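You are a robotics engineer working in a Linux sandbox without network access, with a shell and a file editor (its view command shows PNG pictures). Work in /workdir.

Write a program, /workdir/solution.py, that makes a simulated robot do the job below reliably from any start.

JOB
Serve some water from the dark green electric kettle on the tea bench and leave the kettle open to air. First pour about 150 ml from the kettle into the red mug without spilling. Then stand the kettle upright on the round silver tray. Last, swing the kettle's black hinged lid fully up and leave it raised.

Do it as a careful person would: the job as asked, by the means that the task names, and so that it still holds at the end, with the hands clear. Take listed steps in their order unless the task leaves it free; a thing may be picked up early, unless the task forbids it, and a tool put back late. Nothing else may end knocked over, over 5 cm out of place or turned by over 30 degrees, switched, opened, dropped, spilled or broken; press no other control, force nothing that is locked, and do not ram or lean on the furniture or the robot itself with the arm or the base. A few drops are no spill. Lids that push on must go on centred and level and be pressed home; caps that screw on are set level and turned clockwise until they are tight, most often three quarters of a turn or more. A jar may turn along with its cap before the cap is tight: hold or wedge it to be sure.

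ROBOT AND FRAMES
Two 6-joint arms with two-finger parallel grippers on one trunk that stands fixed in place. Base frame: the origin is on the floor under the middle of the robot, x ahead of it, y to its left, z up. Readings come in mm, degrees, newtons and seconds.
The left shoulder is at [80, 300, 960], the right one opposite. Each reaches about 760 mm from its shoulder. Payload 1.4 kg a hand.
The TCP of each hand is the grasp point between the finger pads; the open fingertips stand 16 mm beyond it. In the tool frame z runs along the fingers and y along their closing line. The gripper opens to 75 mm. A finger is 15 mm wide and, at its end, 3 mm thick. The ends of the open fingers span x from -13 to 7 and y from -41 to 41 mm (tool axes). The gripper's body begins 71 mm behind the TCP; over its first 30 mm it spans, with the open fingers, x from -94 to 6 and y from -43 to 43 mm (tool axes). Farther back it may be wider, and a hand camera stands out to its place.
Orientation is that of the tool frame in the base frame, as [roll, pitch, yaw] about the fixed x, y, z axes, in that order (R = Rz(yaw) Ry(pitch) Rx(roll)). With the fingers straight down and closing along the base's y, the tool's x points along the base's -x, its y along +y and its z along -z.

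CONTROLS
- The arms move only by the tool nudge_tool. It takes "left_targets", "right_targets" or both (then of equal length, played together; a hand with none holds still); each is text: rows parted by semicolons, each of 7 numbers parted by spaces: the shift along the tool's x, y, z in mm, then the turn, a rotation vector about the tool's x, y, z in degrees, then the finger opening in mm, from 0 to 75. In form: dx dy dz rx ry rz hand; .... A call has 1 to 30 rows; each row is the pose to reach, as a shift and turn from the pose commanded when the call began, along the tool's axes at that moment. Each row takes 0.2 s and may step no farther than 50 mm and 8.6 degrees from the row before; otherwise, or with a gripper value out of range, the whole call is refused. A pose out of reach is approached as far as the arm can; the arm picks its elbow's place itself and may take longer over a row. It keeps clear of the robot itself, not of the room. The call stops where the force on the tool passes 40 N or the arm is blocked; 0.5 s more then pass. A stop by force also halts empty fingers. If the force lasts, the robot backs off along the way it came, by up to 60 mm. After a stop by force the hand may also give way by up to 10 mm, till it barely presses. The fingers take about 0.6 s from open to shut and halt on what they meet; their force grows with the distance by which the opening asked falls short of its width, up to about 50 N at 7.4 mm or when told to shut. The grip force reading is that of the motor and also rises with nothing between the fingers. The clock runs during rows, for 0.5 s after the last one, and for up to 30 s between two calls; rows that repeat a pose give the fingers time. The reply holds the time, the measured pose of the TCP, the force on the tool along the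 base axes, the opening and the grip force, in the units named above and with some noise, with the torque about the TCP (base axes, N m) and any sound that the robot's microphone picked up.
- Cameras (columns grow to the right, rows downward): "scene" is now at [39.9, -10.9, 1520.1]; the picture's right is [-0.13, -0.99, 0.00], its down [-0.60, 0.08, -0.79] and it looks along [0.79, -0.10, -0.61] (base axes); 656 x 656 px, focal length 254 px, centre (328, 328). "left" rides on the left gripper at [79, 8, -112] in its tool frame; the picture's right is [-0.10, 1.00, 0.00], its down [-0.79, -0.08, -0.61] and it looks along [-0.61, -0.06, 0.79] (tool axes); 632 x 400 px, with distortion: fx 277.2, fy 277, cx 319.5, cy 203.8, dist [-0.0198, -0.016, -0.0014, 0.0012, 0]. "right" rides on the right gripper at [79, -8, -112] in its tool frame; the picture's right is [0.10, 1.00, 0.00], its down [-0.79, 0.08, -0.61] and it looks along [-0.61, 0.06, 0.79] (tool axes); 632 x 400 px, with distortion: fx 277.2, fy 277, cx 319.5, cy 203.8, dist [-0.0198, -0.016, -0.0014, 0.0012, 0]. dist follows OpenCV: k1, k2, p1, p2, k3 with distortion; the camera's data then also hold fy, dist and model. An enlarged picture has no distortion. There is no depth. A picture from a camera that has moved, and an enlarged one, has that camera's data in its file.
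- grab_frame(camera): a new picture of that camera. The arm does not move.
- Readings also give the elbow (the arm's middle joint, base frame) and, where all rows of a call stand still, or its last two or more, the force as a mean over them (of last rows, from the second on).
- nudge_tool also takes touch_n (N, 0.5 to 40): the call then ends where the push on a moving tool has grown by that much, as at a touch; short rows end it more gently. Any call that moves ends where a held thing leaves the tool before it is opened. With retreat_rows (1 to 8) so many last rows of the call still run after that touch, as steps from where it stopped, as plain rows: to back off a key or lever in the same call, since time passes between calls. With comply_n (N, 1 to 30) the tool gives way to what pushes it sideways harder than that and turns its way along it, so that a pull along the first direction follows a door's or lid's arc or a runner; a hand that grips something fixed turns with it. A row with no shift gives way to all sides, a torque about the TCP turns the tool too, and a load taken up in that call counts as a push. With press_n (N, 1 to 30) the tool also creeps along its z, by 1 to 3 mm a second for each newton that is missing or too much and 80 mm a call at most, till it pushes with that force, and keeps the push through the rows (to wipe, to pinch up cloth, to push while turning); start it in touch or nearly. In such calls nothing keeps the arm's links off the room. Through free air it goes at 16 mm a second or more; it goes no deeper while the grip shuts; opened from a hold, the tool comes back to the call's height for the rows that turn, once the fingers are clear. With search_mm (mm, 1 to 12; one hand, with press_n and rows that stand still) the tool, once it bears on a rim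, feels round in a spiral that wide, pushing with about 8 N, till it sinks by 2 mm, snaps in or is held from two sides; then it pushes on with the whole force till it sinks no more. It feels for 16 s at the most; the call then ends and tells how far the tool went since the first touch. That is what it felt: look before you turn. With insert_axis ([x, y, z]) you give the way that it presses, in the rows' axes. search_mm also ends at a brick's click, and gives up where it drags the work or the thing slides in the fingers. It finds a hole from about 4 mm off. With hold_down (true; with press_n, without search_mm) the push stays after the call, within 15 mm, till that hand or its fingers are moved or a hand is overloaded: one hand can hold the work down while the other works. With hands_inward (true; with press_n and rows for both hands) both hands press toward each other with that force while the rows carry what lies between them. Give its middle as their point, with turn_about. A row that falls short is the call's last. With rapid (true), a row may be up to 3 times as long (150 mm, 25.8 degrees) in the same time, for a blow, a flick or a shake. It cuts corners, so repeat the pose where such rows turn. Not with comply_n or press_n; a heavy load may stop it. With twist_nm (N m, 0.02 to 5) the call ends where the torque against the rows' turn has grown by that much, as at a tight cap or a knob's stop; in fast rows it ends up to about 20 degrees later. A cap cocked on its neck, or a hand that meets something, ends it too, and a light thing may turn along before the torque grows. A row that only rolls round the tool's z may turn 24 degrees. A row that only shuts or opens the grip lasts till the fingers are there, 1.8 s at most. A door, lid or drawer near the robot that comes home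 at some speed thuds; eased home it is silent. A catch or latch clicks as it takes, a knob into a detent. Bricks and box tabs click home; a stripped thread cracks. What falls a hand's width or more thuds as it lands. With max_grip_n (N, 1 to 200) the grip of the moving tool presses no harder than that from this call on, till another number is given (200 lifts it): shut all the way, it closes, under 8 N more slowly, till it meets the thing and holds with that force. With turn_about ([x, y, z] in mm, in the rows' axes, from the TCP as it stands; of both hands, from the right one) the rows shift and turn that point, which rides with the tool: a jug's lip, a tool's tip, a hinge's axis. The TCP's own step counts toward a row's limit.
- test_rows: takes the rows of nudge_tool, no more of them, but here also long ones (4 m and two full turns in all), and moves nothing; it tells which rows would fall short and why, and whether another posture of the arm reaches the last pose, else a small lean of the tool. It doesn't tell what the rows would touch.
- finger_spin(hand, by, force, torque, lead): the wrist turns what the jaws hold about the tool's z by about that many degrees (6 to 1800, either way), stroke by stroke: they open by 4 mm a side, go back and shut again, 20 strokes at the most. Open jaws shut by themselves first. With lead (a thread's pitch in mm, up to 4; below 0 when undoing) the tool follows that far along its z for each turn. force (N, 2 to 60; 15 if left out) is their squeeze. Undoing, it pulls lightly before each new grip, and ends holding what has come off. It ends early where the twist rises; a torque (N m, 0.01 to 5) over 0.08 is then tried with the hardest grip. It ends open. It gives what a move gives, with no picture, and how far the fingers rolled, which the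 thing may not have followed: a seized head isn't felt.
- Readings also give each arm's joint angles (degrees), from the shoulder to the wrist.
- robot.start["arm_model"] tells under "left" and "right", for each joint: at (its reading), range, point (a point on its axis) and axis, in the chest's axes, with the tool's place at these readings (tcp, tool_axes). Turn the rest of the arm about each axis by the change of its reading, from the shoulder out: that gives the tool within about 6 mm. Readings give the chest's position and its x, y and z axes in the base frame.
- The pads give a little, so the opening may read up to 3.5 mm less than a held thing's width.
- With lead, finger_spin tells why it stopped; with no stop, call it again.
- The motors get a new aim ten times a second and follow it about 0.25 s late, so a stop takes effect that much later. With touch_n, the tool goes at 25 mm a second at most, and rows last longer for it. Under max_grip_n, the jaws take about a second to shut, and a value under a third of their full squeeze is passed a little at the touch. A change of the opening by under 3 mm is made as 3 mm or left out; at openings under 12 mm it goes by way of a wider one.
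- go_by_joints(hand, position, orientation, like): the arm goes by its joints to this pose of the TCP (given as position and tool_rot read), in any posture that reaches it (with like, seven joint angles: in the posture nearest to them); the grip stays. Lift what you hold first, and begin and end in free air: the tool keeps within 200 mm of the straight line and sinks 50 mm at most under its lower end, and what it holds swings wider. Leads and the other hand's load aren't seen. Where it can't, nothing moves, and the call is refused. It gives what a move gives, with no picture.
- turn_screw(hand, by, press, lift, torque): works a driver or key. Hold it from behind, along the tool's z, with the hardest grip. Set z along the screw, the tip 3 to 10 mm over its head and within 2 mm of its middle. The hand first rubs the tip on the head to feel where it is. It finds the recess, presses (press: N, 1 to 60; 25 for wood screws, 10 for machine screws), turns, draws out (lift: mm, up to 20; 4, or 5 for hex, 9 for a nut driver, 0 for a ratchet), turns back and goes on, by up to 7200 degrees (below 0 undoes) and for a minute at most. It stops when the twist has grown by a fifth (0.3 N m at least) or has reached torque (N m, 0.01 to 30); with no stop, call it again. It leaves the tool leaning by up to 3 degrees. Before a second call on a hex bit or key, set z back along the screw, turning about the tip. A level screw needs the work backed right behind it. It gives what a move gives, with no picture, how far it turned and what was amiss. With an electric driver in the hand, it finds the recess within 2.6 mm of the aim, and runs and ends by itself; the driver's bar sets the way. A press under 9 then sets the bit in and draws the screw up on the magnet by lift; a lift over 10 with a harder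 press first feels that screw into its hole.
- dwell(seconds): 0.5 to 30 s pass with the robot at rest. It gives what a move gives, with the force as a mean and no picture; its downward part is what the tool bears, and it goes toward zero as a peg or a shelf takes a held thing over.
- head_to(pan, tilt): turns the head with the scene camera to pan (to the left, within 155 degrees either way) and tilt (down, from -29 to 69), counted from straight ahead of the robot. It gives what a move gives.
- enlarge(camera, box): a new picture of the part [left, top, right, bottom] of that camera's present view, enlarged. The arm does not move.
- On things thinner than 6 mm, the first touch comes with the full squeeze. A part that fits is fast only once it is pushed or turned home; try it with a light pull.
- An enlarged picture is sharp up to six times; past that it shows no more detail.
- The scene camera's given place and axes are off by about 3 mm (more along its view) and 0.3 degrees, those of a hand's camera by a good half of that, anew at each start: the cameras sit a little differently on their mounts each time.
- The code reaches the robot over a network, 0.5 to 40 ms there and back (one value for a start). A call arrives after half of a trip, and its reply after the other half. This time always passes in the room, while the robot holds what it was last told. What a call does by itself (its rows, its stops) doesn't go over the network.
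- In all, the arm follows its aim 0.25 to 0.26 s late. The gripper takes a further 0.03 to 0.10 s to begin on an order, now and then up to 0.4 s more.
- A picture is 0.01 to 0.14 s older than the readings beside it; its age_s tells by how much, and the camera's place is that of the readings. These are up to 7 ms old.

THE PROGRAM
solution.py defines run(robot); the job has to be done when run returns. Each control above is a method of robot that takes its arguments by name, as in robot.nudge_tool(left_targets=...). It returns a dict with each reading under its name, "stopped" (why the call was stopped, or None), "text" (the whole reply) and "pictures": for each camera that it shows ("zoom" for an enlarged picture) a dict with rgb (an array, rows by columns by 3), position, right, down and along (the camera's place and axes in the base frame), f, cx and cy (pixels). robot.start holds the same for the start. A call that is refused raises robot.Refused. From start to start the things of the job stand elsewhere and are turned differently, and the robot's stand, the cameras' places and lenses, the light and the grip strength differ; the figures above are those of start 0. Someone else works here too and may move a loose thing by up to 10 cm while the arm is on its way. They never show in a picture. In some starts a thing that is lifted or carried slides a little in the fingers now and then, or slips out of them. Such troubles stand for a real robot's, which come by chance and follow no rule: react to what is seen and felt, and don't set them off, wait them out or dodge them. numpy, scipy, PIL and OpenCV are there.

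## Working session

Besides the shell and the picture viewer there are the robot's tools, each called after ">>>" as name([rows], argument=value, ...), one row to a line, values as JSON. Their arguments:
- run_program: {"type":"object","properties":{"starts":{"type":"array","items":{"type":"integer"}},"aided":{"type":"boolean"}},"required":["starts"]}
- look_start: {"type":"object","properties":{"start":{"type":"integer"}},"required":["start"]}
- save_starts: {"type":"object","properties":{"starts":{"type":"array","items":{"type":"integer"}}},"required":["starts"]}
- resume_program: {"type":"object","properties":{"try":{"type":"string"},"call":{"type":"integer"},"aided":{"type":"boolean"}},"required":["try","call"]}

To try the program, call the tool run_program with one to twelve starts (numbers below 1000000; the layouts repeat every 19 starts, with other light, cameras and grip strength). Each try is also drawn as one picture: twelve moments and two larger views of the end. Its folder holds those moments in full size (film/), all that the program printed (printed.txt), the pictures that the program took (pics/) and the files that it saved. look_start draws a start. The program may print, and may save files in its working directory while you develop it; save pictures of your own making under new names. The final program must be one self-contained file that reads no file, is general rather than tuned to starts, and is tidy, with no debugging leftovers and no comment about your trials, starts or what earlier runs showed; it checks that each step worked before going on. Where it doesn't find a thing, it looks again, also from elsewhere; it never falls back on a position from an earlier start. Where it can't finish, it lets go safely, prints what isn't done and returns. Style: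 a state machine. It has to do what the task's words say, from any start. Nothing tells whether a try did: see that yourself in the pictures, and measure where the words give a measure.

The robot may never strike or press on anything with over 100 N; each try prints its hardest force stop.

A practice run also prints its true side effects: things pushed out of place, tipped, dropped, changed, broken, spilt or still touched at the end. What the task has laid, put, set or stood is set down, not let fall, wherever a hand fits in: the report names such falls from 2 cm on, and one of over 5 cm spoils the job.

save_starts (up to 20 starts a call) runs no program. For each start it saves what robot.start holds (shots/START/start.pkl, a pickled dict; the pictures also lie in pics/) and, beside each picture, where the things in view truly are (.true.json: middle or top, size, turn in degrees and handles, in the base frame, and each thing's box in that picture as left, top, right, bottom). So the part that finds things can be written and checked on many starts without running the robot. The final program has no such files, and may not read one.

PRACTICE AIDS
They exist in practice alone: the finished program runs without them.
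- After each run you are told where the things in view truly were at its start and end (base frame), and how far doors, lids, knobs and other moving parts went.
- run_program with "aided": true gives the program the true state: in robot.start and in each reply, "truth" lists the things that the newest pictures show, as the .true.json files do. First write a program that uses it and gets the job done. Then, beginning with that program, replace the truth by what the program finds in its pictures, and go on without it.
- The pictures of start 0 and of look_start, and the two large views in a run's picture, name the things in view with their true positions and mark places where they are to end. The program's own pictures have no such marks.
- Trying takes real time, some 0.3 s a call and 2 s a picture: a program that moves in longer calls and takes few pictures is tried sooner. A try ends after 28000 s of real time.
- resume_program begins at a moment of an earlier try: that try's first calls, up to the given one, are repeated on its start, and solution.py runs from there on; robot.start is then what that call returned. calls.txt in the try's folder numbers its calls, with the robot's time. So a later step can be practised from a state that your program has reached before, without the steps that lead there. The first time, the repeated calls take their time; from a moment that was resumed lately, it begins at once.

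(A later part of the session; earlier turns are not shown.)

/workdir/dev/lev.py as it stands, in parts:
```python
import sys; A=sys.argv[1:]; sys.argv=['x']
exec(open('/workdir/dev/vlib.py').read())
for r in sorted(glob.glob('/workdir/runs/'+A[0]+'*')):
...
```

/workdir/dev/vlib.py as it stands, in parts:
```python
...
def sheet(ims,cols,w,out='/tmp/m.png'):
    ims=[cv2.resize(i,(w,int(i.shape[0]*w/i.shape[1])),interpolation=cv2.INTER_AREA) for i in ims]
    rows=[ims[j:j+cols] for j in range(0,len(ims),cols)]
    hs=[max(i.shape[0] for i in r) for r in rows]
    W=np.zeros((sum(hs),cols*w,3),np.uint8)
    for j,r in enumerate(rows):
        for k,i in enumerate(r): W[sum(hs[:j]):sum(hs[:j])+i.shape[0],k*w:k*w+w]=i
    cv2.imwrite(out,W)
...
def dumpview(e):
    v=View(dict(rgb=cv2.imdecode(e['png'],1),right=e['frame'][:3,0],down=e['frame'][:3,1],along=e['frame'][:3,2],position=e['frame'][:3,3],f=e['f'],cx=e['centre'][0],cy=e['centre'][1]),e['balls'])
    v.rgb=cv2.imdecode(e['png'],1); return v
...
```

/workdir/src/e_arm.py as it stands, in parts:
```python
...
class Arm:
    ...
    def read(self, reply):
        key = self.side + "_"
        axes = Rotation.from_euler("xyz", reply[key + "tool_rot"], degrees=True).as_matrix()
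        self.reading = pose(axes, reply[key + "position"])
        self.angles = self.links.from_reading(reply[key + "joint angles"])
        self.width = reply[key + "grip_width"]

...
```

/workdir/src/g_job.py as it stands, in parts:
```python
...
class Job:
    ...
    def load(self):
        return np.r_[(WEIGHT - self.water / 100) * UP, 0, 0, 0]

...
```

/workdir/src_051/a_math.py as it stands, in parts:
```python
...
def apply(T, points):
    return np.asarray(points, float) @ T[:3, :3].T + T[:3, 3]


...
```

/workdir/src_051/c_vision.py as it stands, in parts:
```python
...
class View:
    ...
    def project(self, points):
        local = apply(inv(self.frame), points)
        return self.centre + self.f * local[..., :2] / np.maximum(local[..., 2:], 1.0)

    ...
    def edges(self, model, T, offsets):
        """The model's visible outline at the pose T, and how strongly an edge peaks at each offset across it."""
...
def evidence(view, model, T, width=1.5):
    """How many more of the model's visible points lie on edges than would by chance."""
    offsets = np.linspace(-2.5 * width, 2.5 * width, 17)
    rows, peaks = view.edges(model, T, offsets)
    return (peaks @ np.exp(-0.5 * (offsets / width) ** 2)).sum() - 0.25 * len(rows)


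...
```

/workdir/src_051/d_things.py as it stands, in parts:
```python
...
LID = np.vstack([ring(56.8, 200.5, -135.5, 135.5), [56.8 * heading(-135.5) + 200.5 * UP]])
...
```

```bash
cd /workdir && cat src/e_arm.py src/y_dev.py; cat dev/vlib.py
```

```text
# ---------------------------------------------------------------- arms and cameras

NO_LOAD = np.zeros(6)


class Trouble(Exception):
    """A step did not go as planned."""


def enlarged(robot, camera, whole, point=None, radius=0.0):
    """A new undistorted picture of all that the view shows, or of a ball in it."""
    box = np.r_[0, 0, whole.size]
    if point is not None:
        middle, half = whole.project(point), radius * whole.f / max(50.0, apply(inv(whole.frame), point)[2])
        box = np.clip(np.r_[middle - half, middle + half], 0, np.tile(whole.size, 2))
        if min(box[2:] - box[:2]) < 16:
            raise Trouble("the %s camera does not face the work" % camera)
    return robot.enlarge(camera=camera, box=[int(v) for v in box])["pictures"]["zoom"]


def nudge(robot, plans, **options):
    """Plays each arm's rows of commanded poses."""
    reply = robot.nudge_tool(**{arm.side + "_targets": arm.targets(rows) for arm, rows in plans.items()}, **options)
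    stop = reply["stopped"] or next((str(reply[key]) for key in reply if "out of reach" in key), None)
    for arm, rows in plans.items():
        arm.read(reply)
        arm.command = rows[-1]
        if stop:
            arm.command, arm.goal, arm.trim, arm.load = arm.reading, arm.joints, np.zeros(6), NO_LOAD
    if stop:
        raise Trouble(stop)


class Arm:
    """One soft arm. It aims past its goal by what its load, its friction and its misread joints take away."""

    FREE, GENTLE, LOADED, CREEP = (42.0, 7.5), (14.0, 4.0), (18.0, 3.0), (5.0, 1.5)     # mm and degrees a row

    def __init__(self, robot, side):
        self.robot, self.side, self.links = robot, side, Linkage(side)
        self.bias, self.trim = np.zeros(6), np.zeros(6)
        self.load, self.centre = NO_LOAD, np.zeros(3)           # force and couple exerted, and the point of the force
        self.grip = 75.0
        self.read(robot.start)
        self.command, self.goal = self.reading, self.joints
        self.lens = View(robot.start["pictures"][side], NOTHING)
        self.mount = inv(self.reading) @ self.lens.frame
        self.rest = np.array([50 * self.links.sign, -55, 135, 20, 0, 0])

    def read(self, reply):
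        key = self.side + "_"
        axes = Rotation.from_euler("xyz", reply[key + "tool_rot"], degrees=True).as_matrix()
        self.reading = pose(axes, reply[key + "position"])
        self.angles = self.links.from_reading(reply[key + "joint angles"])
        self.width = reply[key + "grip_width"]

    @property
    def joints(self):
        return self.angles - self.bias

    @property
    def pose(self):
        return self.links.tool(self.joints)

    @property
    def target(self):
        return self.links.tool(self.goal)

    def balls(self):
        return self.links.balls(self.joints, self.width)

    def look(self, others, point=None, radius=0.0):
        self.lens.frame = self.pose @ self.mount
        view = View(enlarged(self.robot, self.side, self.lens, point, radius),
                    np.vstack([self.balls()[:-len(Linkage.CAMERA)], others]))
        view.frame = self.pose @ inv(self.reading) @ view.frame
        return view

    def correct(self, seen, true, turn=1.0):
        """Notes that what its camera saw at one pose truly has another; the seen turn is unsure by so many degrees."""
        joints, thing = self.joints, inv(self.pose) @ seen

        def misfit(change):
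            D = inv(true) @ self.links.tool(joints + change) @ thing
            return np.r_[D[:3, 3] / 0.3, rotvec(D[:3, :3]) / turn, change / [1.5, 1.5, 1.5, 3, 3, 3]]

        change = least_squares(misfit, np.zeros(6)).x
        self.bias, self.goal = self.bias - change, self.goal + change

    def joints_for(self, T):
        q = self.links.solve(T)
        if self.links.margin(q) < 0:
            raise Trouble("a pose is out of the %s arm's reach" % self.side)
        return q

    def lead(self, q, load):
        """The joints to ask for so that the arm gets to q under the load."""
        offset = self.links.offset(q, load[:3], self.centre, load[3:])
        return np.clip(q + self.bias + self.trim + offset, Linkage.LOW, Linkage.HIGH)

    def aim(self, q, load):
        return self.links.tool(self.lead(q, load))

    def targets(self, rows):
        steps = [inv(self.command) @ T for T in rows]
        return "; ".join(" ".join("%.3f" % v for v in (*D[:3, 3], *rotvec(D[:3, :3]), self.grip)) for D in steps)

    def follow(self, path, pace, load=None):
        """Runs through the joint path at the pace. A load is taken up before the path, or given up after it."""
        load = self.load if load is None else load
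        ramp = np.linspace(self.load, load, 5)[1:] if (load != self.load).any() else []
        if load[2] > self.load[2]:
            stages = [(self.goal, part) for part in ramp] + [(q, load) for q in path]
        else:
            stages = [(q, self.load) for q in path] + [(path[-1], part) for part in ramp]
        commands = [self.command] + [self.aim(*stage) for stage in stages]
        steps = [max(far / pace[0], angle / pace[1], 1e-6) for far, angle in map(gap, commands[:-1], commands[1:])]
        marks = np.concatenate([[0.0], np.cumsum(steps)])
        calls = math.ceil(marks[-1] * max(np.divide(pace, self.FREE)) / 27)     # rather go faster than halt on the way
        for call in range(calls):
            length = marks[-1] / calls
            n = min(30, math.ceil(length) + (3 if length > 1.5 else 0))
            speed = np.minimum(np.minimum(np.arange(1, n + 1), np.arange(n, 0, -1)), 4.0)
            rows = []
            for at in length * (call + np.cumsum(speed) / speed.sum()):
                i = min(max(int(np.searchsorted(marks, at)), 1), len(steps))
                rows.append(blend(commands[i - 1], commands[i], min(1.0, (at - marks[i - 1]) / steps[i - 1])))
            nudge(self.robot, {self: rows})
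        self.goal, self.load = path[-1], load

    def trace(self, poses, pace, load=None):
        self.follow([self.joints_for(T) for T in poses], pace, load)

    def line(self, T, pace, load=None):
        self.trace(between(self.target, T, 10.0, 2.0), pace, load)

    def settle(self, within=2.0, tries=3):
        """Trims the aim till the joints agree with the goal."""
        for _ in range(tries):
            far, angle = gap(self.pose, self.target)
            if far < within and angle < within / 2:
                return
            self.trim += 0.7 * np.clip(self.goal - self.joints, -4, 4)
            self.follow([self.goal], self.GENTLE)

    def relax(self):
        """Stops pushing: the place where the tool has got to becomes the goal."""
        self.trim = np.zeros(6)
        self.follow([self.joints], self.GENTLE, NO_LOAD)

    def hang(self, load):
        """Notes that the arm, which was stopped, has sunk under this load since its command was reset."""
        self.load, self.command = load, self.aim(self.goal, load)

    def fingers(self, opening):
        self.grip = opening
        nudge(self.robot, {self: [self.command] * 4})

    def travel(self, goal, clearance, opening):
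        """Goes to the joints by a way that keeps clear; clearance tells the gap that a set of balls leaves."""
        start = self.goal

        def gap_at(q):
            return clearance(self.links.balls(q, max(opening, self.width)))

        def leg(a, b):
            return list(np.linspace(a, b, int(np.abs(b - a).max() / 2.5) + 2)[1:])

        ends = [(q, gap_at(q) - 3) for q in (start, goal)]

        def needed(q):
            return min(35, *(there + 0.5 * np.abs(q - end).max() for end, there in ends))

        def free(a, b):
            return all(gap_at(q) > needed(q) for q in leg(a, b))

        def stops():
            if free(start, goal):
                return []
            random = np.random.default_rng(2)
            vias = start + random.uniform(size=(400, 1)) * (goal - start)
            vias += random.normal(0, 25, (400, 6)) * random.uniform(0.2, 1.4, (400, 1))
            first, last = [], []
            for via in sorted(vias, key=lambda q: np.linalg.norm(q - start) + np.linalg.norm(q - goal)):
                if self.links.margin(via) < 8 or gap_at(via) < 35:
                    continue
                out, home = free(start, via), free(via, goal)
                if out and home:
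                    return [via]
                for pair in [[via, q] for q in last if out] + [[q, via] for q in first if home]:
                    if free(*pair):
                        return pair
                first, last = first + [via] * out, last + [via] * home
            raise Trouble("the %s arm finds no free way" % self.side)

        corners = [start, *stops(), goal]
        self.grip, self.trim = opening, np.zeros(6)
        for a, b in zip(corners, corners[1:]):
            self.follow(leg(a, b), self.FREE)
        if gap(self.reading, self.command)[0] > 18:     # a free arm rests at its command, so a stop has shifted that
            self.command = self.reading
            self.follow([goal], self.GENTLE)


class Head:
    """The scene camera, with its height set right by things that stand on the bench."""

    def __init__(self, robot, arms):
        self.robot, self.arms, self.rise, self.whole = robot, arms, 0.0, None

    def view(self, picture, others=NOTHING):
        view = View(picture, np.vstack([arm.balls() for arm in self.arms] + [others]))
        view.frame[2, 3] += self.rise
        return view

    def wide(self):
        self.whole = self.view(self.robot.grab_frame(camera="scene")["pictures"]["scene"])
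        return self.whole

    def close(self, point, radius, others=NOTHING):
        return self.view(enlarged(self.robot, "scene", self.whole, point, radius), others)

import pickle, inspect, time, traceback
np.set_printoptions(precision=1, suppress=True, linewidth=220)
MODEL = {"kettle c": (29, 0, 98), "kettle h": (122.6, 0, 113), "kettle lid c": (1, 0.5, 199), "kettle lid h": (-15, 0, 222),
         "kettle lid p": (59.3, 0, 199), "ax": (59.3, 100, 199), "kettle switch c": (53, -96.7, 22), "kettle switch h": (56, -101, 26), "kettle switch p": (34.2, -63, 22)}
D = {"n": 0, "calls": 0, "clock": 0, "fits": 0}

def thing(name):
    t = [x for x in D.get("truth") or [] if x["name"] == name and "centre" in x]
    return t[0] if t else None

def true_kettle():
    p = {}
    for x in D.get("truth") or []:
        if x["name"].startswith("kettle") and "centre" in x:
            p[x["name"] + " c"] = x["centre"]
            p[x["name"] + " h"] = x["handles"][0]
            if "pivot" in x:
                p[x["name"] + " p"] = x["pivot"]
            if x["name"] == "kettle lid":
                p["ax"] = np.array(x["pivot"]) + 100 * np.array(x["axis"])
                if abs(x["now"]) > 1:
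                    del p["kettle lid c"], p["kettle lid h"]
    if len(p) < 4:
        return None
    A = np.array([MODEL[k] for k in p], float)
    B = np.array([p[k] for k in p], float)
    R = Rotation.align_vectors(B - B.mean(0), A - A.mean(0))[0].as_matrix()
    return pose(R, B.mean(0) - R @ A.mean(0))

def true_mug():
    m = thing("mug")
    return None if m is None else np.array(m["centre"]) - 19.5 * heading(m["yaw"]) - 49 * UP

def say(*a):
    print("%4d %5.1f" % (D["calls"], D["clock"]), *a, file=LOG, flush=True)

def kdesc():
    K = true_kettle()
    if K is None: return ""
    lid = thing("kettle lid")
    return "trueK %s yaw %.0f lean %.1f lid %s" % (K[:3, 3], bearing(K[:, 0]), lean(K), lid and lid["now"])

class Spy:
    def __init__(self, robot):
        self.r, self.start, self.Refused = robot, robot.start, robot.Refused
        D["truth"] = robot.start.get("truth")
    def __getattr__(self, name):
        def call(**k):
            D["calls"] += 1
            r = getattr(self.r, name)(**k)
            D["clock"] = r.get("clock", D["clock"])
            if r.get("truth"):
                names = {x["name"] for x in r["truth"]}
                D["truth"] = r["truth"] + [x for x in D["truth"] if x["name"] not in names and not x["name"].startswith("kettle")]
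            if r.get("heard"): say("heard", r["heard"])
            if r.get("stopped"): say("STOPPED", r["stopped"])
            D["reply"] = r
            if "left_finger_force" in r: D["force"] = {s: r[s + "_finger_force"] for s in ("left", "right")}
            return r
        return call

_View_init = View.__init__
def _vi(self, picture, balls):
    _View_init(self, picture, balls); self.rgb, self.call = picture["rgb"], D["calls"]; self.png = cv2.imencode(".png", np.asarray(picture["rgb"]))[1]
View.__init__ = _vi

def overlay(view, model, T):
    im = getattr(view, "im", None)
    if im is None: im = view.im = (255 * (np.asarray(view.rgb) / 255.) ** 0.75).astype(np.uint8)[:, :, ::-1].copy()
    off = np.linspace(-3, 3, 25)
    rows, peaks = view.edges(model, T, off)
    if len(rows):
        for (u, v), o in zip(view.project(apply(T, rows[:, :3])), (peaks @ np.exp(-0.5 * (off / 0.6) ** 2)) > 0.15):
            cv2.circle(im, (int(round(u * 4)), int(round(v * 4))), 4, (0, 255, 255) if o else (255, 0, 255), -1, cv2.LINE_AA, 2)
    cv2.imwrite("fit_%03d.jpg" % view.call, im)

_fit = fit
def fit(*a, **k):
    r = _fit(*a, **k); D.setdefault("last", []).append(r); return r

_best_fit = best_fit
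def best_fit(view, model, guesses, *a, **k):
    D["last"] = []
    T = _best_fit(view, model, guesses, *a, **k)
    ev, share, B = max(D["last"], key=lambda r: r[0]); found, total = round(100 * share), 100
    name = getattr(model, "__name__", "kettle_model")[:-6]
    extra = ""
    if name == "kettle" and true_kettle() is not None:
        E = inv(true_kettle()) @ B
        extra = "vs true %s %s" % (apply(B, BAR) - apply(true_kettle(), BAR), rotvec(E[:3, :3]))
    if name == "mug" and true_mug() is not None:
        extra = "vs true %s" % (B[:3, 3] - true_mug())
    say("  fit", inspect.stack()[1].function, name, "%d/%d ev%.0f" % (found, total, ev), "FAIL" if T is None else "", B[:3, 3], "moved %.0f/%.1f" % gap(guesses[0], B), extra)
    if name != "body": overlay(view, model, B)
    D.setdefault("dump", []).append(dict(call=view.call, who=inspect.stack()[1].function, name=name, lid=getattr(model, "keywords", {}).get("lid", 0), guesses=guesses, a=a, T=B, found=found, total=total,
        K=true_kettle(), mug=true_mug(), tray=thing("serving tray") and thing("serving tray")["centre"], frame=view.frame.copy(), f=view.f, centre=view.centre, balls=view.balls, png=view.png))
    return T
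_water_in = water_in
def water_in(view, mug):
    r = _water_in(view, mug); j = D["job"]
    K, m = true_kettle(), true_mug()
    say("  WATER tilt %.1f" % j.tipping, np.array(r), "" if K is None or m is None else "lean %.1f spout %s" % (lean(K), rot(UP, -bearing(-K[:, 0] + K[:, 2])) @ (apply(K, SPOUT) - m)),
        "err", j.right.pose[:3, 3] - j.right.target[:3, 3])
    return r

_kettle_near = kettle_near
def kettle_near(view, place, lids):
    T = _kettle_near(view, place, lids); K = true_kettle()
    say("  NEAR", "None" if T is None else T[:3, 3], "" if T is None or K is None else "vs true %s %s" % ((T - K)[:3, 3], rotvec((inv(K) @ T)[:3, :3])), T is not None and len(lids) > 1 and "lid %d" % lid_angle(view, T))
    if T is not None: overlay(view, partial(kettle_model, lid=lid_angle(view, T)), T)
    return T

def traced_call(cls, name, after=None):
    f = getattr(cls, name)
    def g(self, *a, **k):
        if after is None: say("==", name, kdesc()); checkpoint(self, name)
        r = f(self, *a, **k)
        if after: after(self, *a)
        return r
    g.__name__ = name
    setattr(cls, name, g)

def armdesc(arm):
    return "%s pos %s err %s dq %s lag %.0f w %.1f F %.0f load %s" % (arm.side, arm.pose[:3, 3], arm.pose[:3, 3] - arm.target[:3, 3], arm.joints - arm.goal, gap(arm.reading, arm.command)[0], arm.width, D.get("force", {}).get(arm.side, 0), arm.load[:3])

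for name in "prepare survey turn take put_back carry aim pour place unlatch swing recover give_up".split():
    if hasattr(Job, name): traced_call(Job, name)
traced_call(Arm, "follow", lambda arm, *a: say("    mv", armdesc(arm), kdesc() if arm in D["job"].engaged else ""))
traced_call(Arm, "fingers", lambda arm, o: say("  fingers", o, armdesc(arm), kdesc()))
traced_call(Arm, "correct", lambda arm, *e: say("  correct", arm.side, "bias", arm.bias))

def flat(o):
    if isinstance(o, View): return ("View", {k: getattr(o, k) for k in ("frame", "f", "centre", "size", "balls")})
    return o

def checkpoint(job, name):
    own = lambda o, *skip: {k: flat(v) for k, v in vars(o).items() if k not in ("robot", "links", "arms", "prepare") + skip}
    D["ckpt"].append(pickle.dumps(dict(state=name, call=D["calls"], truth=D.get("truth"), job=own(job, "left", "right", "head", "layout", "engaged"), engaged={a.side: d for a, d in job.engaged.items()},
        left=own(job.left), right=own(job.right), head=own(job.head), layout=own(job.layout))))

def restored(robot):
    import base64
    c = pickle.loads(base64.b64decode(RESUME))
    def make(cls, d, **more):
        o = cls.__new__(cls)
        for k, v in d.items(): setattr(o, k, make(View, v[1]) if isinstance(v, tuple) and isinstance(v[0], str) and v[0] == "View" else v)
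        vars(o).update(more); return o
    arms = tuple(make(Arm, c[s], robot=robot, links=Linkage(s)) for s in ("left", "right"))
    job = make(Job, c["job"], robot=robot, arms=arms, left=arms[0], right=arms[1], head=make(Head, c["head"], robot=robot, arms=arms), layout=make(Layout, c["layout"]),
               engaged={a: dict(c["engaged"])[a.side] for a in arms if a.side in c["engaged"]})
    D["calls"] = c["call"]; D["truth"] = D["truth"] or c["truth"]
    job.prepare = getattr(job, globals().get("RESUME_STATE") or c["state"])
    return job

def run(robot):
    global LOG
    LOG = open("log.txt", "w")
    D.update(calls=0, clock=0, dump=[], ckpt=[])
    job = D["job"] = restored(Spy(robot)) if "RESUME" in globals() else Job(Spy(robot))
    try:
        job.run()
    except SystemExit:
        pass
    except Exception:
        traceback.print_exc(file=LOG); print("CRASH", traceback.format_exc()[-300:])
    say("end", kdesc())
    pickle.dump(D.get("dump"), open("dump.pkl", "wb"))
    pickle.dump(D["ckpt"], open("ckpt.pkl", "wb"))

_nudge = nudge
def nudge(robot, plans, **o):
    try:
        _nudge(robot, plans, **o)
    finally:
        if len(plans) > 1: say("  TUG", *[armdesc(a) for a in plans], kdesc())

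Job.swings = Job.regrips = Job.turns = 0
_lih = Job.lid_in_hand
def lid_in_hand(self, e):
    r = _lih(self, e); say("  LID seen", r, kdesc()); return r
Job.lid_in_hand = lid_in_hand

_ko = Job.kettle_over
def kettle_over(self, view, mug, expected):
    D["last"] = []
    try:
        T = _ko(self, view, mug, expected)
    finally:
        L = D["last"]; w = max(L[1:], key=lambda r: r[0])
        say("  fit pour kettle %d/100 ev%.0f wide %.2f ev%.0f" % (100 * L[0][1], L[0][0], w[1], w[0]))
    overlay(view, kettle_model, T)
    D["dump"].append(dict(call=view.call, who="pour", name="kettle", guesses=[expected], T=T, K=true_kettle(), mug=true_mug(), frame=view.frame.copy(), f=view.f, centre=view.centre, balls=view.balls, png=view.png))
    return T
Job.kettle_over = kettle_over
import pickle,sys,json,glob,os,time
for f in ('a_math','c_vision','d_things','e_arm','f_plan'):
    if os.path.exists('/workdir/src/%s.py'%f): exec(open('/workdir/src/%s.py'%f).read())
np.set_printoptions(precision=1,suppress=True,linewidth=200)
NONE=np.zeros((0,4))
def loadpic(f):
    c=json.load(open(f+'.json')); c['rgb']=cv2.imread(f+'.png')[:,:,::-1].copy()
    if 'dist' in c:
        Km=np.array([[c['f'],0,c['cx']],[0,c['fy'],c['cy']],[0,0,1]]); K2=Km.copy(); K2[1,1]=c['f']
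        c['rgb']=cv2.undistort(c['rgb'],Km,np.array(c['dist'],float),None,K2)
    return c
def overlay(pic,view,items,S=1,gamma=0.7):
    im=cv2.resize((255*(pic['rgb']/255.)**gamma).astype(np.uint8)[:,:,::-1],None,fx=S,fy=S,interpolation=cv2.INTER_CUBIC)
    for model,T,*col in items:
        off=np.linspace(-3,3,25)
        rows,peaks=view.edges(model,T,off)
        ok=(peaks@np.exp(-0.5*(off/0.6)**2))>0.15
        for (u,v),o in zip((view.project(apply(T,rows[:,:3]))+.5)*S-.5,ok):
            cv2.circle(im,(int(round(u*4)),int(round(v*4))),4,col[0] if col else (0,255,255) if o else (255,0,255),-1,cv2.LINE_AA,2)
    return im
def sheet(ims,cols,w,out='/tmp/m.png'):
    ims=[cv2.resize(i,(w,int(i.shape[0]*w/i.shape[1])),interpolation=cv2.INTER_AREA) for i in ims]
    rows=[ims[j:j+cols] for j in range(0,len(ims),cols)]
    hs=[max(i.shape[0] for i in r) for r in rows]
    W=np.zeros((sum(hs),cols*w,3),np.uint8)
    for j,r in enumerate(rows):
        for k,i in enumerate(r): W[sum(hs[:j]):sum(hs[:j])+i.shape[0],k*w:k*w+w]=i
    cv2.imwrite(out,W)
def diff(A,B):
    D=inv(A)@B
    return np.r_[D[:3,3],rotvec(D[:3,:3])]
def plot(curves,xr,yr,W=900,H=400,gx=10,gy=0.05):
    im=np.full((H,W,3),255,np.uint8)
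    X=lambda x:int((x-xr[0])/(xr[1]-xr[0])*W); Y=lambda y:int(H-(y-yr[0])/(yr[1]-yr[0])*H)
    for x in np.arange(math.ceil(xr[0]/gx)*gx,xr[1],gx): cv2.line(im,(X(x),0),(X(x),H),(220,)*3); cv2.putText(im,'%g'%x,(X(x),H-4),0,.4,(0,0,0))
    for y in np.arange(math.ceil(yr[0]/gy)*gy,yr[1],gy): cv2.line(im,(0,Y(y)),(W,Y(y)),(220,)*3); cv2.putText(im,'%.2f'%y,(0,Y(y)),0,.4,(0,0,0))
    for i,(x,y) in enumerate(curves):
        col=cv2.cvtColor(np.uint8([[[int(150*i/max(1,len(curves)-1)),255,200]]]),cv2.COLOR_HSV2BGR)[0,0].tolist()
        cv2.polylines(im,[np.array([[X(a),Y(b)] for a,b in zip(x,y)],np.int32)],False,col,1,cv2.LINE_AA)
    return im
def dumpview(e):
    v=View(dict(rgb=cv2.imdecode(e['png'],1),right=e['frame'][:3,0],down=e['frame'][:3,1],along=e['frame'][:3,2],position=e['frame'][:3,3],f=e['f'],cx=e['centre'][0],cy=e['centre'][1]),e['balls'])
    v.rgb=cv2.imdecode(e['png'],1); return v
def dumps(pat):
    for f in sorted(glob.glob('/workdir/runs/'+pat+'/dump.pkl')): yield f.split('/')[-2],pickle.load(open(f,'rb'))
def residuals(v,model,T,reach=5):
    off=np.linspace(-reach,reach,int(reach*8)+1); rows,peaks=v.edges(model,T,off)
    w=peaks*np.exp(-0.5*(off/3)**2); i=w.argmax(1); ok=peaks[np.arange(len(i)),i]>0.2
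    return rows,np.where(ok,off[i],np.nan)
def dumped(run,pred=lambda d:True):
    out=[]
    for d in pickle.load(open('/workdir/runs/%s/dump.pkl'%run,'rb')):
        if not pred(d): continue
        F=d['frame']; pic=dict(rgb=cv2.imdecode(d['png'],1),right=F[:3,0],down=F[:3,1],along=F[:3,2],position=F[:3,3],f=d['f'],cx=d['centre'][0],cy=d['centre'][1])
        out.append((d,pic,View(pic,d['balls'])))
    return out
def agreement(view, model, T):
    offsets = np.linspace(-4, 4, 17)
    rows, peaks = view.edges(model, T, offsets)
    return (peaks @ np.exp(-0.5 * (offsets / 1.5) ** 2)).sum() / max(len(rows), 30)
```

```bash
cd /workdir && ls runs | tail -40; grep -h "LID seen" runs/05*/log.txt | head -60; grep TUG runs/054_start221/log.txt | cut -c1-330
```

```text
046_start128
046_start131
046_start132
047_start128
048_start134
048_start137
048_start140
048_start142
049_start134
049_start137
049_start140
049_start142
050_start200
050_start201
050_start202
050_start203
050_start204
050_start205
050_start206
050_start207
050_start208
050_start209
051_start210
051_start211
051_start212
051_start213
051_start214
051_start215
051_start216
051_start217
051_start218
051_start219
052_start212
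053_start212
054_start212
054_start221
054_start230
054_start231
054_start235
054_start250
 321 535.4   LID seen 1 trueK [616.2  -5.1 924. ] yaw -116 lean 0.0 lid 0.1
 351 587.4   LID seen 14 trueK [619.8  -3.5 924. ] yaw -118 lean 0.0 lid 13.5
 174 283.4   LID seen 2 trueK [612.   -7.1 924.9] yaw -117 lean 0.8 lid 0.1
 205 335.0   LID seen 15 trueK [611.8  -8.6 924. ] yaw -118 lean 0.0 lid 14.3
 198 324.6   LID seen 0 trueK [ 608.5 -145.6  924.1] yaw -131 lean 0.2 lid 13.6
 235 377.6   LID seen 0 trueK [ 610.7 -143.2  924. ] yaw -131 lean 0.0 lid 8.3
 237 384.0   LID seen 0 trueK [ 610.7 -143.2  924. ] yaw -131 lean 0.0 lid 8.3
 239 390.1   LID seen 0 trueK [ 610.5 -142.7  924. ] yaw -131 lean 0.1 lid 8.9
 282 458.1   LID seen 0 trueK [ 594.7 -153.   923.8] yaw -152 lean 0.2 lid 8.3
 284 464.4   LID seen 0 trueK [ 594.7 -153.1  924.4] yaw -152 lean 0.3 lid 11.4
 313 514.8   LID seen 12 trueK [ 595.2 -153.3  924. ] yaw -152 lean 0.0 lid 13.0
 183 294.6   LID seen 15 trueK [ 563.9 -107.1  924. ] yaw -124 lean 0.0 lid 14.1
 200 319.9   LID seen 1 trueK [612.5  -9.9 924.3] yaw -122 lean 0.3 lid 0.1
 233 373.3   LID seen 15 trueK [615.9  -8.1 924. ] yaw -124 lean 0.2 lid 13.9
 166 277.1   LID seen 8 trueK [630.9 -57.3 923.9] yaw -129 lean 0.1 lid 5.9
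 200 327.8   LID seen 16 trueK [630.9 -57.  924. ] yaw -129 lean 0.1 lid 14.4
 217 359.2   LID seen 15 trueK [612.  -14.8 924.1] yaw -115 lean 0.1 lid 13.5
 170 280.4   TUG left pos [ 606.  -135.4 1177.3] err [-5.6 -4.6 30.2] dq [-0.6 -0.6 -0.7 -4.  -0.7  2.9] lag 14 w 21.3 F 60 load [0. 0. 0.] right pos [ 549.9 -253.8 1032.7] err [-0.5 -1.   0.8] dq [ 0.1  0.   0.2 -0.6 -0.4 -1.2] lag 5 w 20.6 F 58 load [0. 0. 0.] trueK [ 608.  -146.   926.3] yaw -132 lean 1.4 lid 21.4
 234 377.6   TUG left pos [ 621.1 -134.5 1157.8] err [1.1 1.6 9.3] dq [ 0.  -0.2 -0.1 -1.4 -0.4  4. ] lag 26 w 21.7 F 59 load [0. 0. 0.] right pos [ 547.3 -253.9 1030.9] err [-0.3 -1.6  0.1] dq [-0.1  0.   0.   0.  -0.2 -0.3] lag 4 w 20.3 F 60 load [0. 0. 0.] trueK [ 610.7 -143.2  924. ] yaw -131 lean 0.0 lid 8.3
 236 384.0   TUG left pos [ 620.8 -134.4 1159. ] err [ 0.7  1.7 10.5] dq [ 0.  -0.3 -0.1 -1.4 -0.4  3.9] lag 25 w 21.7 F 59 load [0. 0. 0.] right pos [ 547.1 -254.1 1030.5] err [-0.5 -1.8 -0.3] dq [-0.1  0.   0.1 -0.1 -0.2 -0.5] lag 4 w 20.3 F 59 load [0. 0. 0.] trueK [ 610.7 -143.2  924. ] yaw -131 lean 0.0 lid 8.3
 238 390.1   TUG left pos [ 621.  -134.1 1158.6] err [ 1.   2.  10.1] dq [ 0.  -0.3 -0.1 -1.3 -0.4  4.4] lag 24 w 21.7 F 59 load [0. 0. 0.] right pos [ 546.9 -253.2 1030.3] err [-0.7 -0.9 -0.5] dq [ 0.   0.   0.   0.2 -0.2 -0.4] lag 4 w 20.3 F 59 load [0. 0. 0.] trueK [ 610.5 -142.7  924. ] yaw -131 lean 0.1 lid 8.9
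 240 393.4   TUG left pos [ 617.8 -121.3 1162.7] err [0. 0. 0.] dq [0. 0. 0. 0. 0. 0.] lag 0 w 21.7 F 59 load [0. 0. 0.] right pos [ 551.1 -239.2 1028.7] err [0. 0. 0.] dq [0. 0. 0. 0. 0. 0.] lag 0 w 20.6 F 59 load [0. 0. 0.] trueK [ 613.3 -122.6  926.5] yaw -129 lean 2.2 lid 8.9
 281 458.1   TUG left pos [ 609.2 -147.  1157.5] err [ 0.7 -0.1  8.6] dq [ 0.   0.  -0.1 -2.  -0.8  3.4] lag 30 w 21.7 F 59 load [0. 0. 0.] right pos [ 504.  -229.4 1030.6] err [-1.1 -1.7 -0.4] dq [ 0.   0.   0.2 -0.2 -0.5 -0.5] lag 4 w 19.9 F 58 load [0. 0. 0.] trueK [ 594.7 -153.   923.8] yaw -152 lean 0.2 lid 8.3
 283 464.4   TUG left pos [ 608.4 -147.8 1160.7] err [-0.  -1.  11.9] dq [ 0.  -0.1  0.5 -3.8 -1.2  3.3] lag 28 w 21.7 F 59 load [0. 0. 0.] right pos [ 503.6 -229.7 1030.5] err [-1.5 -2.  -0.5] dq [ 0.   0.   0.   0.4 -0.6 -0.3] lag 4 w 19.9 F 59 load [0. 0. 0.] trueK [ 594.7 -153.1  924.4] yaw -152 lean 0.3 lid 11.4
 285 470.6   TUG left pos [ 607.  -148.  1163.3] err [-1.5 -1.2 14.4] dq [-0.1 -0.3  0.1 -3.  -1.2  3.7] lag 26 w 21.3 F 59 load [0. 0. 0.] right pos [ 503.1 -229.4 1029.7] err [-1.9 -1.8 -1.3] dq [ 0.1  0.   0.4 -0.3 -0.7 -0.6] lag 3 w 19.9 F 59 load [0. 0. 0.] trueK [ 594.7 -154.2  923.8] yaw -152 lean 0.2 lid 12.6
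```

```bash
cd /workdir && cat > dev/lidset.py <<'EOF'
exec(open('/workdir/dev/vlib.py').read())
import re
S=[]
for f in sorted(glob.glob('/workdir/runs/0[345]*/dump.pkl')):
    run=f.split('/')[-2]
    try: L=open(f.replace('dump.pkl','log.txt')).read()
    except: continue
    seen={int(m[1]):(int(m[2]),m[3]) for m in re.finditer(r'^ *(\d+) +[\d.]+ +LID seen (\d+)(.*)$',L,re.M)}
    if not seen: continue
    for d in pickle.load(open(f,'rb')):
        if d['who']=='lid_in_hand' and d['call'] in seen:
            m=re.search(r'lid (-?[\d.]+)',seen[d['call']][1])
            d['run']=run; d['seen']=seen[d['call']][0]; d['true']=float(m[1]) if m else None
            S.append(d)
pickle.dump(S,open('/workdir/dev/lidset.pkl','wb'))
for d in S: print(d['run'],d['call'],d['lid'],d['seen'],d['true'])
EOF
python3 dev/lidset.py | column -c 200
```

```text
bash: column: command not found
Exception ignored on flushing sys.stdout:
BrokenPipeError: [Errno 32] Broken pipe
```

```bash
cd /workdir && python3 dev/lidset.py | paste - - - - ; cat > dev/lidcurve.py <<'EOF'
exec(open('/workdir/dev/vlib.py').read())
S=pickle.load(open('/workdir/dev/lidset.pkl','rb'))
for d in S:
    if not d['run'].startswith('054'): continue
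    v=dumpview(d)
    e=[evidence(v,partial(lid_model,lid=l),d['T']) for l in range(0,22)]
    print(d['run'],d['call'],d['true'],d['seen'],np.round(e).astype(int))
EOF
python3 dev/lidcurve.py
```

```text
038_start4 223 0.0 5 4.9	038_start4 252 15 15 14.0	040_start18 233 0.0 0 0.1	040_start18 264 15 15 14.3
041_start100 195 15.0 15 14.2	041_start104 218 0.0 4 6.3	041_start104 247 15.0 15 13.8	041_start107 183 0.0 0 0.1
041_start107 211 15.0 16 14.2	041_start96 152 0.0 2 0.1	041_start96 186 15.0 15 14.2	041_start97 147 0.0 3 5.4
041_start97 176 15.0 16 14.0	041_start98 206 15.0 15 14.6	042_start114 392 15.0 16 14.0	042_start118 212 0.0 1 0.1
042_start118 241 15.0 15 13.8	042_start120 147 0.0 0 0.1	042_start120 177 15.0 15 13.8	042_start121 194 15.0 15 14.3
042_start122 221 15.0 15 13.9	042_start124 239 15.0 15 13.8	044_start125 146 0.0 2 0.1	044_start125 175 15.0 16 14.0
044_start127 139 0.0 0 0.1	044_start127 141 0.0 0 0.1	044_start127 170 15.0 15 14.4	044_start128 376 15.0 15 14.7
044_start129 171 0.0 2 0.0	044_start129 173 0.0 1 0.0	044_start129 202 15.0 15 14.3	044_start130 143 0.0 2 0.1
044_start130 172 15.0 14 13.6	044_start133 168 0.0 0 0.1	044_start133 170 0.0 0 0.1	044_start133 199 15.0 16 14.0
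046_start117 197 15.0 15 14.0	046_start128 184 15.0 15 14.3	046_start131 190 0.0 7 4.9	046_start131 221 15.0 15 14.1
046_start132 195 0.0 2 5.3	046_start132 230 15.0 15 14.1	047_start128 237 15.0 15 14.0	047_start128 294 15.0 15 14.4
049_start134 181 0.0 2 5.2	049_start134 211 15.0 15 14.3	049_start137 240 0.0 1 3.4	049_start137 242 0.0 3 5.9
049_start137 270 15.0 15 14.0	049_start140 200 0.0 7 5.4	049_start140 228 15.0 16 14.0	049_start142 270 0.0 1 4.0
049_start142 308 15.0 16 14.9	053_start212 321 0.0 1 0.1	053_start212 351 15.0 14 13.5	054_start212 174 0.0 2 0.1
054_start212 205 15.0 15 14.3	054_start221 198 15.0 0 13.6	054_start221 235 0.0 0 8.3	054_start221 237 0.0 0 8.3
054_start221 239 0.0 0 8.9	054_start221 282 0.0 0 8.3	054_start221 284 0.0 0 11.4	054_start221 313 15.0 12 13.0
054_start230 183 15.0 15 14.1	054_start231 200 0.0 1 0.1	054_start231 233 15.0 15 13.9	054_start235 166 0.0 8 5.9
054_start235 200 15.0 16 14.4	054_start250 217 15.0 15 13.5		
054_start212 174 0.1 2 [17 18 20 17 12  8  7  7  7  5  6  5  5  4  4  4  3  3  2  2  2  3]
054_start212 205 14.3 15 [ 3  3  5  7  8  9 10 10 12 14 15 17 20 23 25 27 23 15 10  4  4  2]
054_start221 198 13.6 0 [13 12 12 11 12 12 12 11  9  8  8  8  9  9 11 11 11 11  9  6  5  4]
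054_start221 235 8.3 0 [13 10  7  8  8  7  8  9 11 11  8  6  6  5  5  5  4  3  3  2  2  2]
054_start221 237 8.3 0 [13 12  9  8  8  8  8  9 10 11  7  7  6  6  6  5  5  5  3  3  3  3]
054_start221 239 8.9 0 [15 14 12 11 10  9  8  8  8 10 11  9  7  6  6  5  5  4  4  3  3  2]
054_start221 282 8.3 0 [16 14 12  9  9  7  9 11 12 14 15 13 11  9  9  8  7  7  6  5  4  4]
054_start221 284 11.4 0 [15 14 13 12 11 11 11  8  8  8  9 11 13 13 12 11  9  7  7  8  7  6]
054_start221 313 13.0 12 [11 13 12 12 10 10  9  9 10 12 14 14 14 14 13 13 11  9  7  5  4  3]
054_start230 183 14.1 15 [ 1  3  3  5  7  9 11 15 16 13 11 13 15 18 26 29 28 23 14  9  7  6]
054_start231 200 0.1 1 [18 18 15 11  9  7  5  4  4  3  3  2  1  2  2  2  3  4  4  4  4  4]
054_start231 233 13.9 15 [ 1  1  1  2  5  8 11 12 13 13 16 18 19 22 26 29 26 22 13  6  5  3]
054_start235 166 5.9 8 [13 13 10  8  9 10 13 15 15 14 12  9  7  4  4  4  2  3  2  3  1  1]
054_start235 200 14.4 16 [ 3  1  1  3  4  7 10 12 11  9 10 12 13 16 19 25 26 23 21 16 12  9]
054_start250 217 13.5 15 [ 3  2  2  3  5  7 11 13 11 11 10 10 14 19 24 26 24 18  9  5  2 -1]
```

```bash
cd /workdir && cat > dev/lidshow.py <<'EOF'
exec(open('/workdir/dev/vlib.py').read())
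S=pickle.load(open('/workdir/dev/lidset.pkl','rb'))
want=[('054_start221',198),('054_start221',235),('054_start230',183),('054_start231',200),('054_start235',166),('049_start134',181)]
ims=[]
for d in S:
    if (d['run'],d['call']) not in want: continue
    v=dumpview(d)
    c=v.project(apply(d['T'],np.array([0,0,205.])))
    im=(255*(v.rgb/255.)**0.6).astype(np.uint8)[:,:,::-1]
    x0,y0=int(c[0]-130),int(max(0,c[1]-90))
    s=3
    im=cv2.resize(im[y0:y0+180,max(x0,0):x0+260],None,fx=s,fy=s,interpolation=cv2.INTER_CUBIC)
    for lid,col in ((0,(0,0,255)),(d['true'],(0,255,255))):
        rows,_=v.edges(partial(lid_model,lid=lid),d['T'],np.linspace(-3,3,9))
        for u,w in v.project(apply(d['T'],rows[:,:3])):
            cv2.circle(im,(int((u-max(x0,0)+.5)*s),int((w-y0+.5)*s)),2,col,-1)
    cv2.putText(im,'%s %d %.1f'%(d['run'],d['call'],d['true']),(5,20),0,.7,(255,255,0),2)
    ims.append(im)
sheet(ims,2,780)
EOF
python3 dev/lidshow.py
```

```text
(no output)
```

View /tmp/m.png

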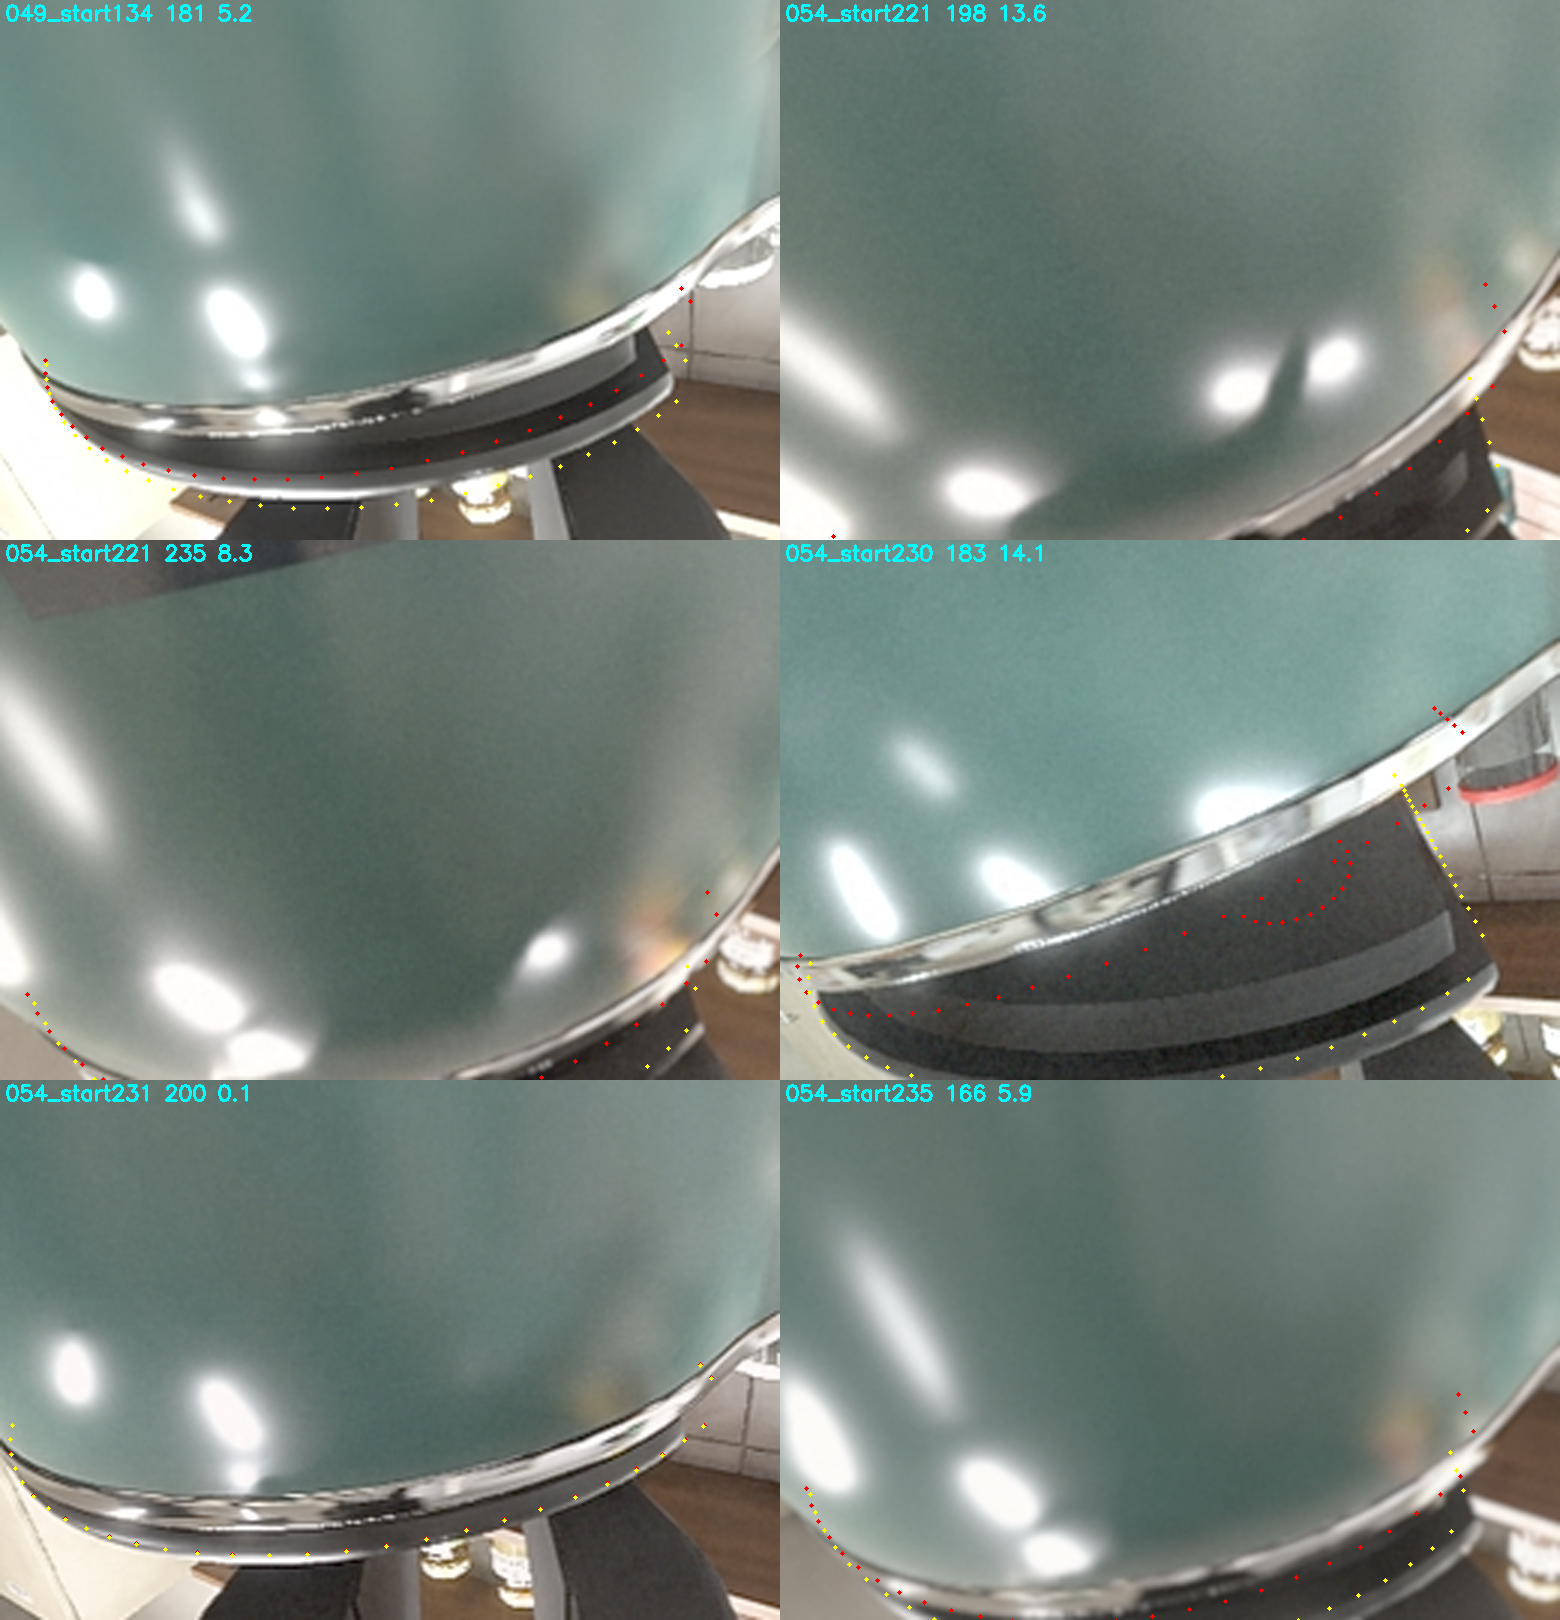

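```bash
cd /workdir && python3 - <<'EOF'
import re,glob
for f in sorted(glob.glob('runs/0[45]*/log.txt')):
    L=open(f).read().split('\n')
    out=[]
    for i,l in enumerate(L):
        if '== unlatch' in l: out.append('|')
        if 'TUG' in l:
            e=re.search(r'err \[([^\]]*)\]',l)[1].split(); lag=re.search(r'lag (\d+)',l)[1]
            t=re.search(r'lean ([\d.]+) lid (-?[\d.]+)',l)
            s=[re.search(r'LID seen (\d+)',x) for x in L[i+1:i+3]]; s=[x[1] for x in s if x]
            out.append('dz %s lag %s lean %s true %s seen %s;'%(e[2],lag,t and t[1],t and t[2],s))
    if out: print(f.split('/')[1],' '.join(out))
EOF
```

```text
040_start18 | | dz 1.6 lag 27 lean 0.9 true 0.1 seen ['0']; dz 30. lag 19 lean 0.4 true 21.7 seen [];
041_start100 | dz 21.3 lag 12 lean 0.4 true 15.2 seen [];
041_start104 | dz 9.7 lag 8 lean 0.7 true 6.3 seen ['4'];
041_start107 | dz 2.3 lag 30 lean 1.4 true 0.1 seen ['0']; dz 25.6 lag 14 lean 1.2 true 18.6 seen [];
041_start96 | dz 1.4 lag 22 lean 0.1 true 0.1 seen ['2']; dz 29.7 lag 19 lean 0.0 true 22.1 seen [];
041_start97 | dz 8.4 lag 19 lean 0.0 true 5.4 seen ['3'];
041_start98 | dz 27.9 lag 14 lean 0.2 true 18.9 seen [];
042_start114 | dz 24.3 lag 15 lean 0.1 true 17.7 seen [];
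042_start118 | dz 2.3 lag 24 lean 0.6 true 0.1 seen ['1']; dz 39.6 lag 28 lean 0.3 true 29.6 seen [];
042_start120 | dz 1.2 lag 17 lean 1.1 true 0.1 seen ['0']; dz 29. lag 20 lean 0.9 true 21.4 seen [];
042_start121 | dz 22.3 lag 13 lean 1.4 true 16.7 seen [];
042_start122 | dz 21.3 lag 13 lean 0.2 true 15.0 seen [];
042_start124 | dz 19.2 lag 13 lean 1.4 true 14.0 seen [];
044_start125 | dz 0.9 lag 22 lean 1.3 true 0.1 seen ['2']; dz 28.2 lag 16 lean 1.1 true 21.9 seen [];
044_start127 | dz 0.4 lag 11 lean 0.1 true 0.1 seen ['0']; dz 0.8 lag 11 lean 0.1 true 0.1 seen ['0']; dz 31.9 lag 28 lean 0.2 true 22.3 seen [];
044_start128 | dz 15.5 lag 14 lean 0.1 true 11.6 seen [];
044_start129 | dz 1.3 lag 23 lean 0.3 true 0.0 seen ['2']; dz 0.8 lag 23 lean 0.3 true 0.0 seen ['1']; dz 42.9 lag 31 lean 0.2 true 30.4 seen [];
044_start130 | dz 1.8 lag 25 lean 0.2 true 0.1 seen ['2']; dz 31.7 lag 22 lean 0.1 true 25.0 seen [];
044_start133 | dz 1.7 lag 24 lean 0.5 true 0.1 seen ['0']; dz 2.7 lag 24 lean 0.6 true 0.1 seen ['0']; dz 33.4 lag 17 lean 0.5 true 22.0 seen [];
046_start117 | dz 27.9 lag 16 lean 1.3 true 21.9 seen [];
046_start128 | dz 16.3 lag 14 lean 0.4 true 11.7 seen [];
046_start131 | dz 7.1 lag 15 lean 0.2 true 4.9 seen ['7'];
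046_start132 | dz 8.6 lag 21 lean 0.0 true 5.3 seen ['2']; dz 29.5 lag 18 lean 0.1 true 21.8 seen [];
047_start128 | dz 17.4 lag 16 lean 0.1 true 12.5 seen [];
049_start134 | dz 6.9 lag 19 lean 0.7 true 5.2 seen ['2']; dz 24.7 lag 15 lean 0.7 true 19.2 seen [];
049_start137 | dz 6.4 lag 19 lean 0.1 true 3.4 seen ['1']; dz 9.5 lag 17 lean 0.1 true 5.9 seen ['3'];
049_start140 | dz 9.2 lag 25 lean 1.1 true 5.4 seen ['7'];
049_start142 | dz 6.1 lag 8 lean 0.1 true 4.0 seen ['1']; dz 18.8 lag 17 lean 0.1 true 13.0 seen [];
053_start212 | dz 1.7 lag 27 lean 0.0 true 0.1 seen ['1']; dz 34.6 lag 17 lean 0.3 true 25.3 seen [];
054_start212 | dz 1.8 lag 26 lean 0.8 true 0.1 seen ['2']; dz 29.5 lag 17 lean 0.5 true 22.4 seen [];
054_start221 | dz 30.2 lag 14 lean 1.4 true 21.4 seen []; | dz 9.3 lag 26 lean 0.0 true 8.3 seen ['0']; dz 10.5 lag 25 lean 0.0 true 8.3 seen ['0']; dz 10.1 lag 24 lean 0.1 true 8.9 seen ['0']; dz 0. lag 0 lean 2.2 true 8.9 seen []; | dz 8.6 lag 30 lean 0.2 true 8.3 seen ['0']; dz 11.9 lag 28 lean 0.3 true 11.4 seen ['0']; dz 14.4 lag 26 lean 0.2 true 12.6 seen [];
054_start230 | dz 27.8 lag 18 lean 0.3 true 20.0 seen [];
054_start231 | dz 1.5 lag 28 lean 0.3 true 0.1 seen ['1']; dz 42.8 lag 27 lean 0.3 true 31.6 seen [];
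054_start235 | dz 9.6 lag 26 lean 0.1 true 5.9 seen ['8'];
054_start250 | dz 25.6 lag 15 lean 0.7 true 17.4 seen [];
```

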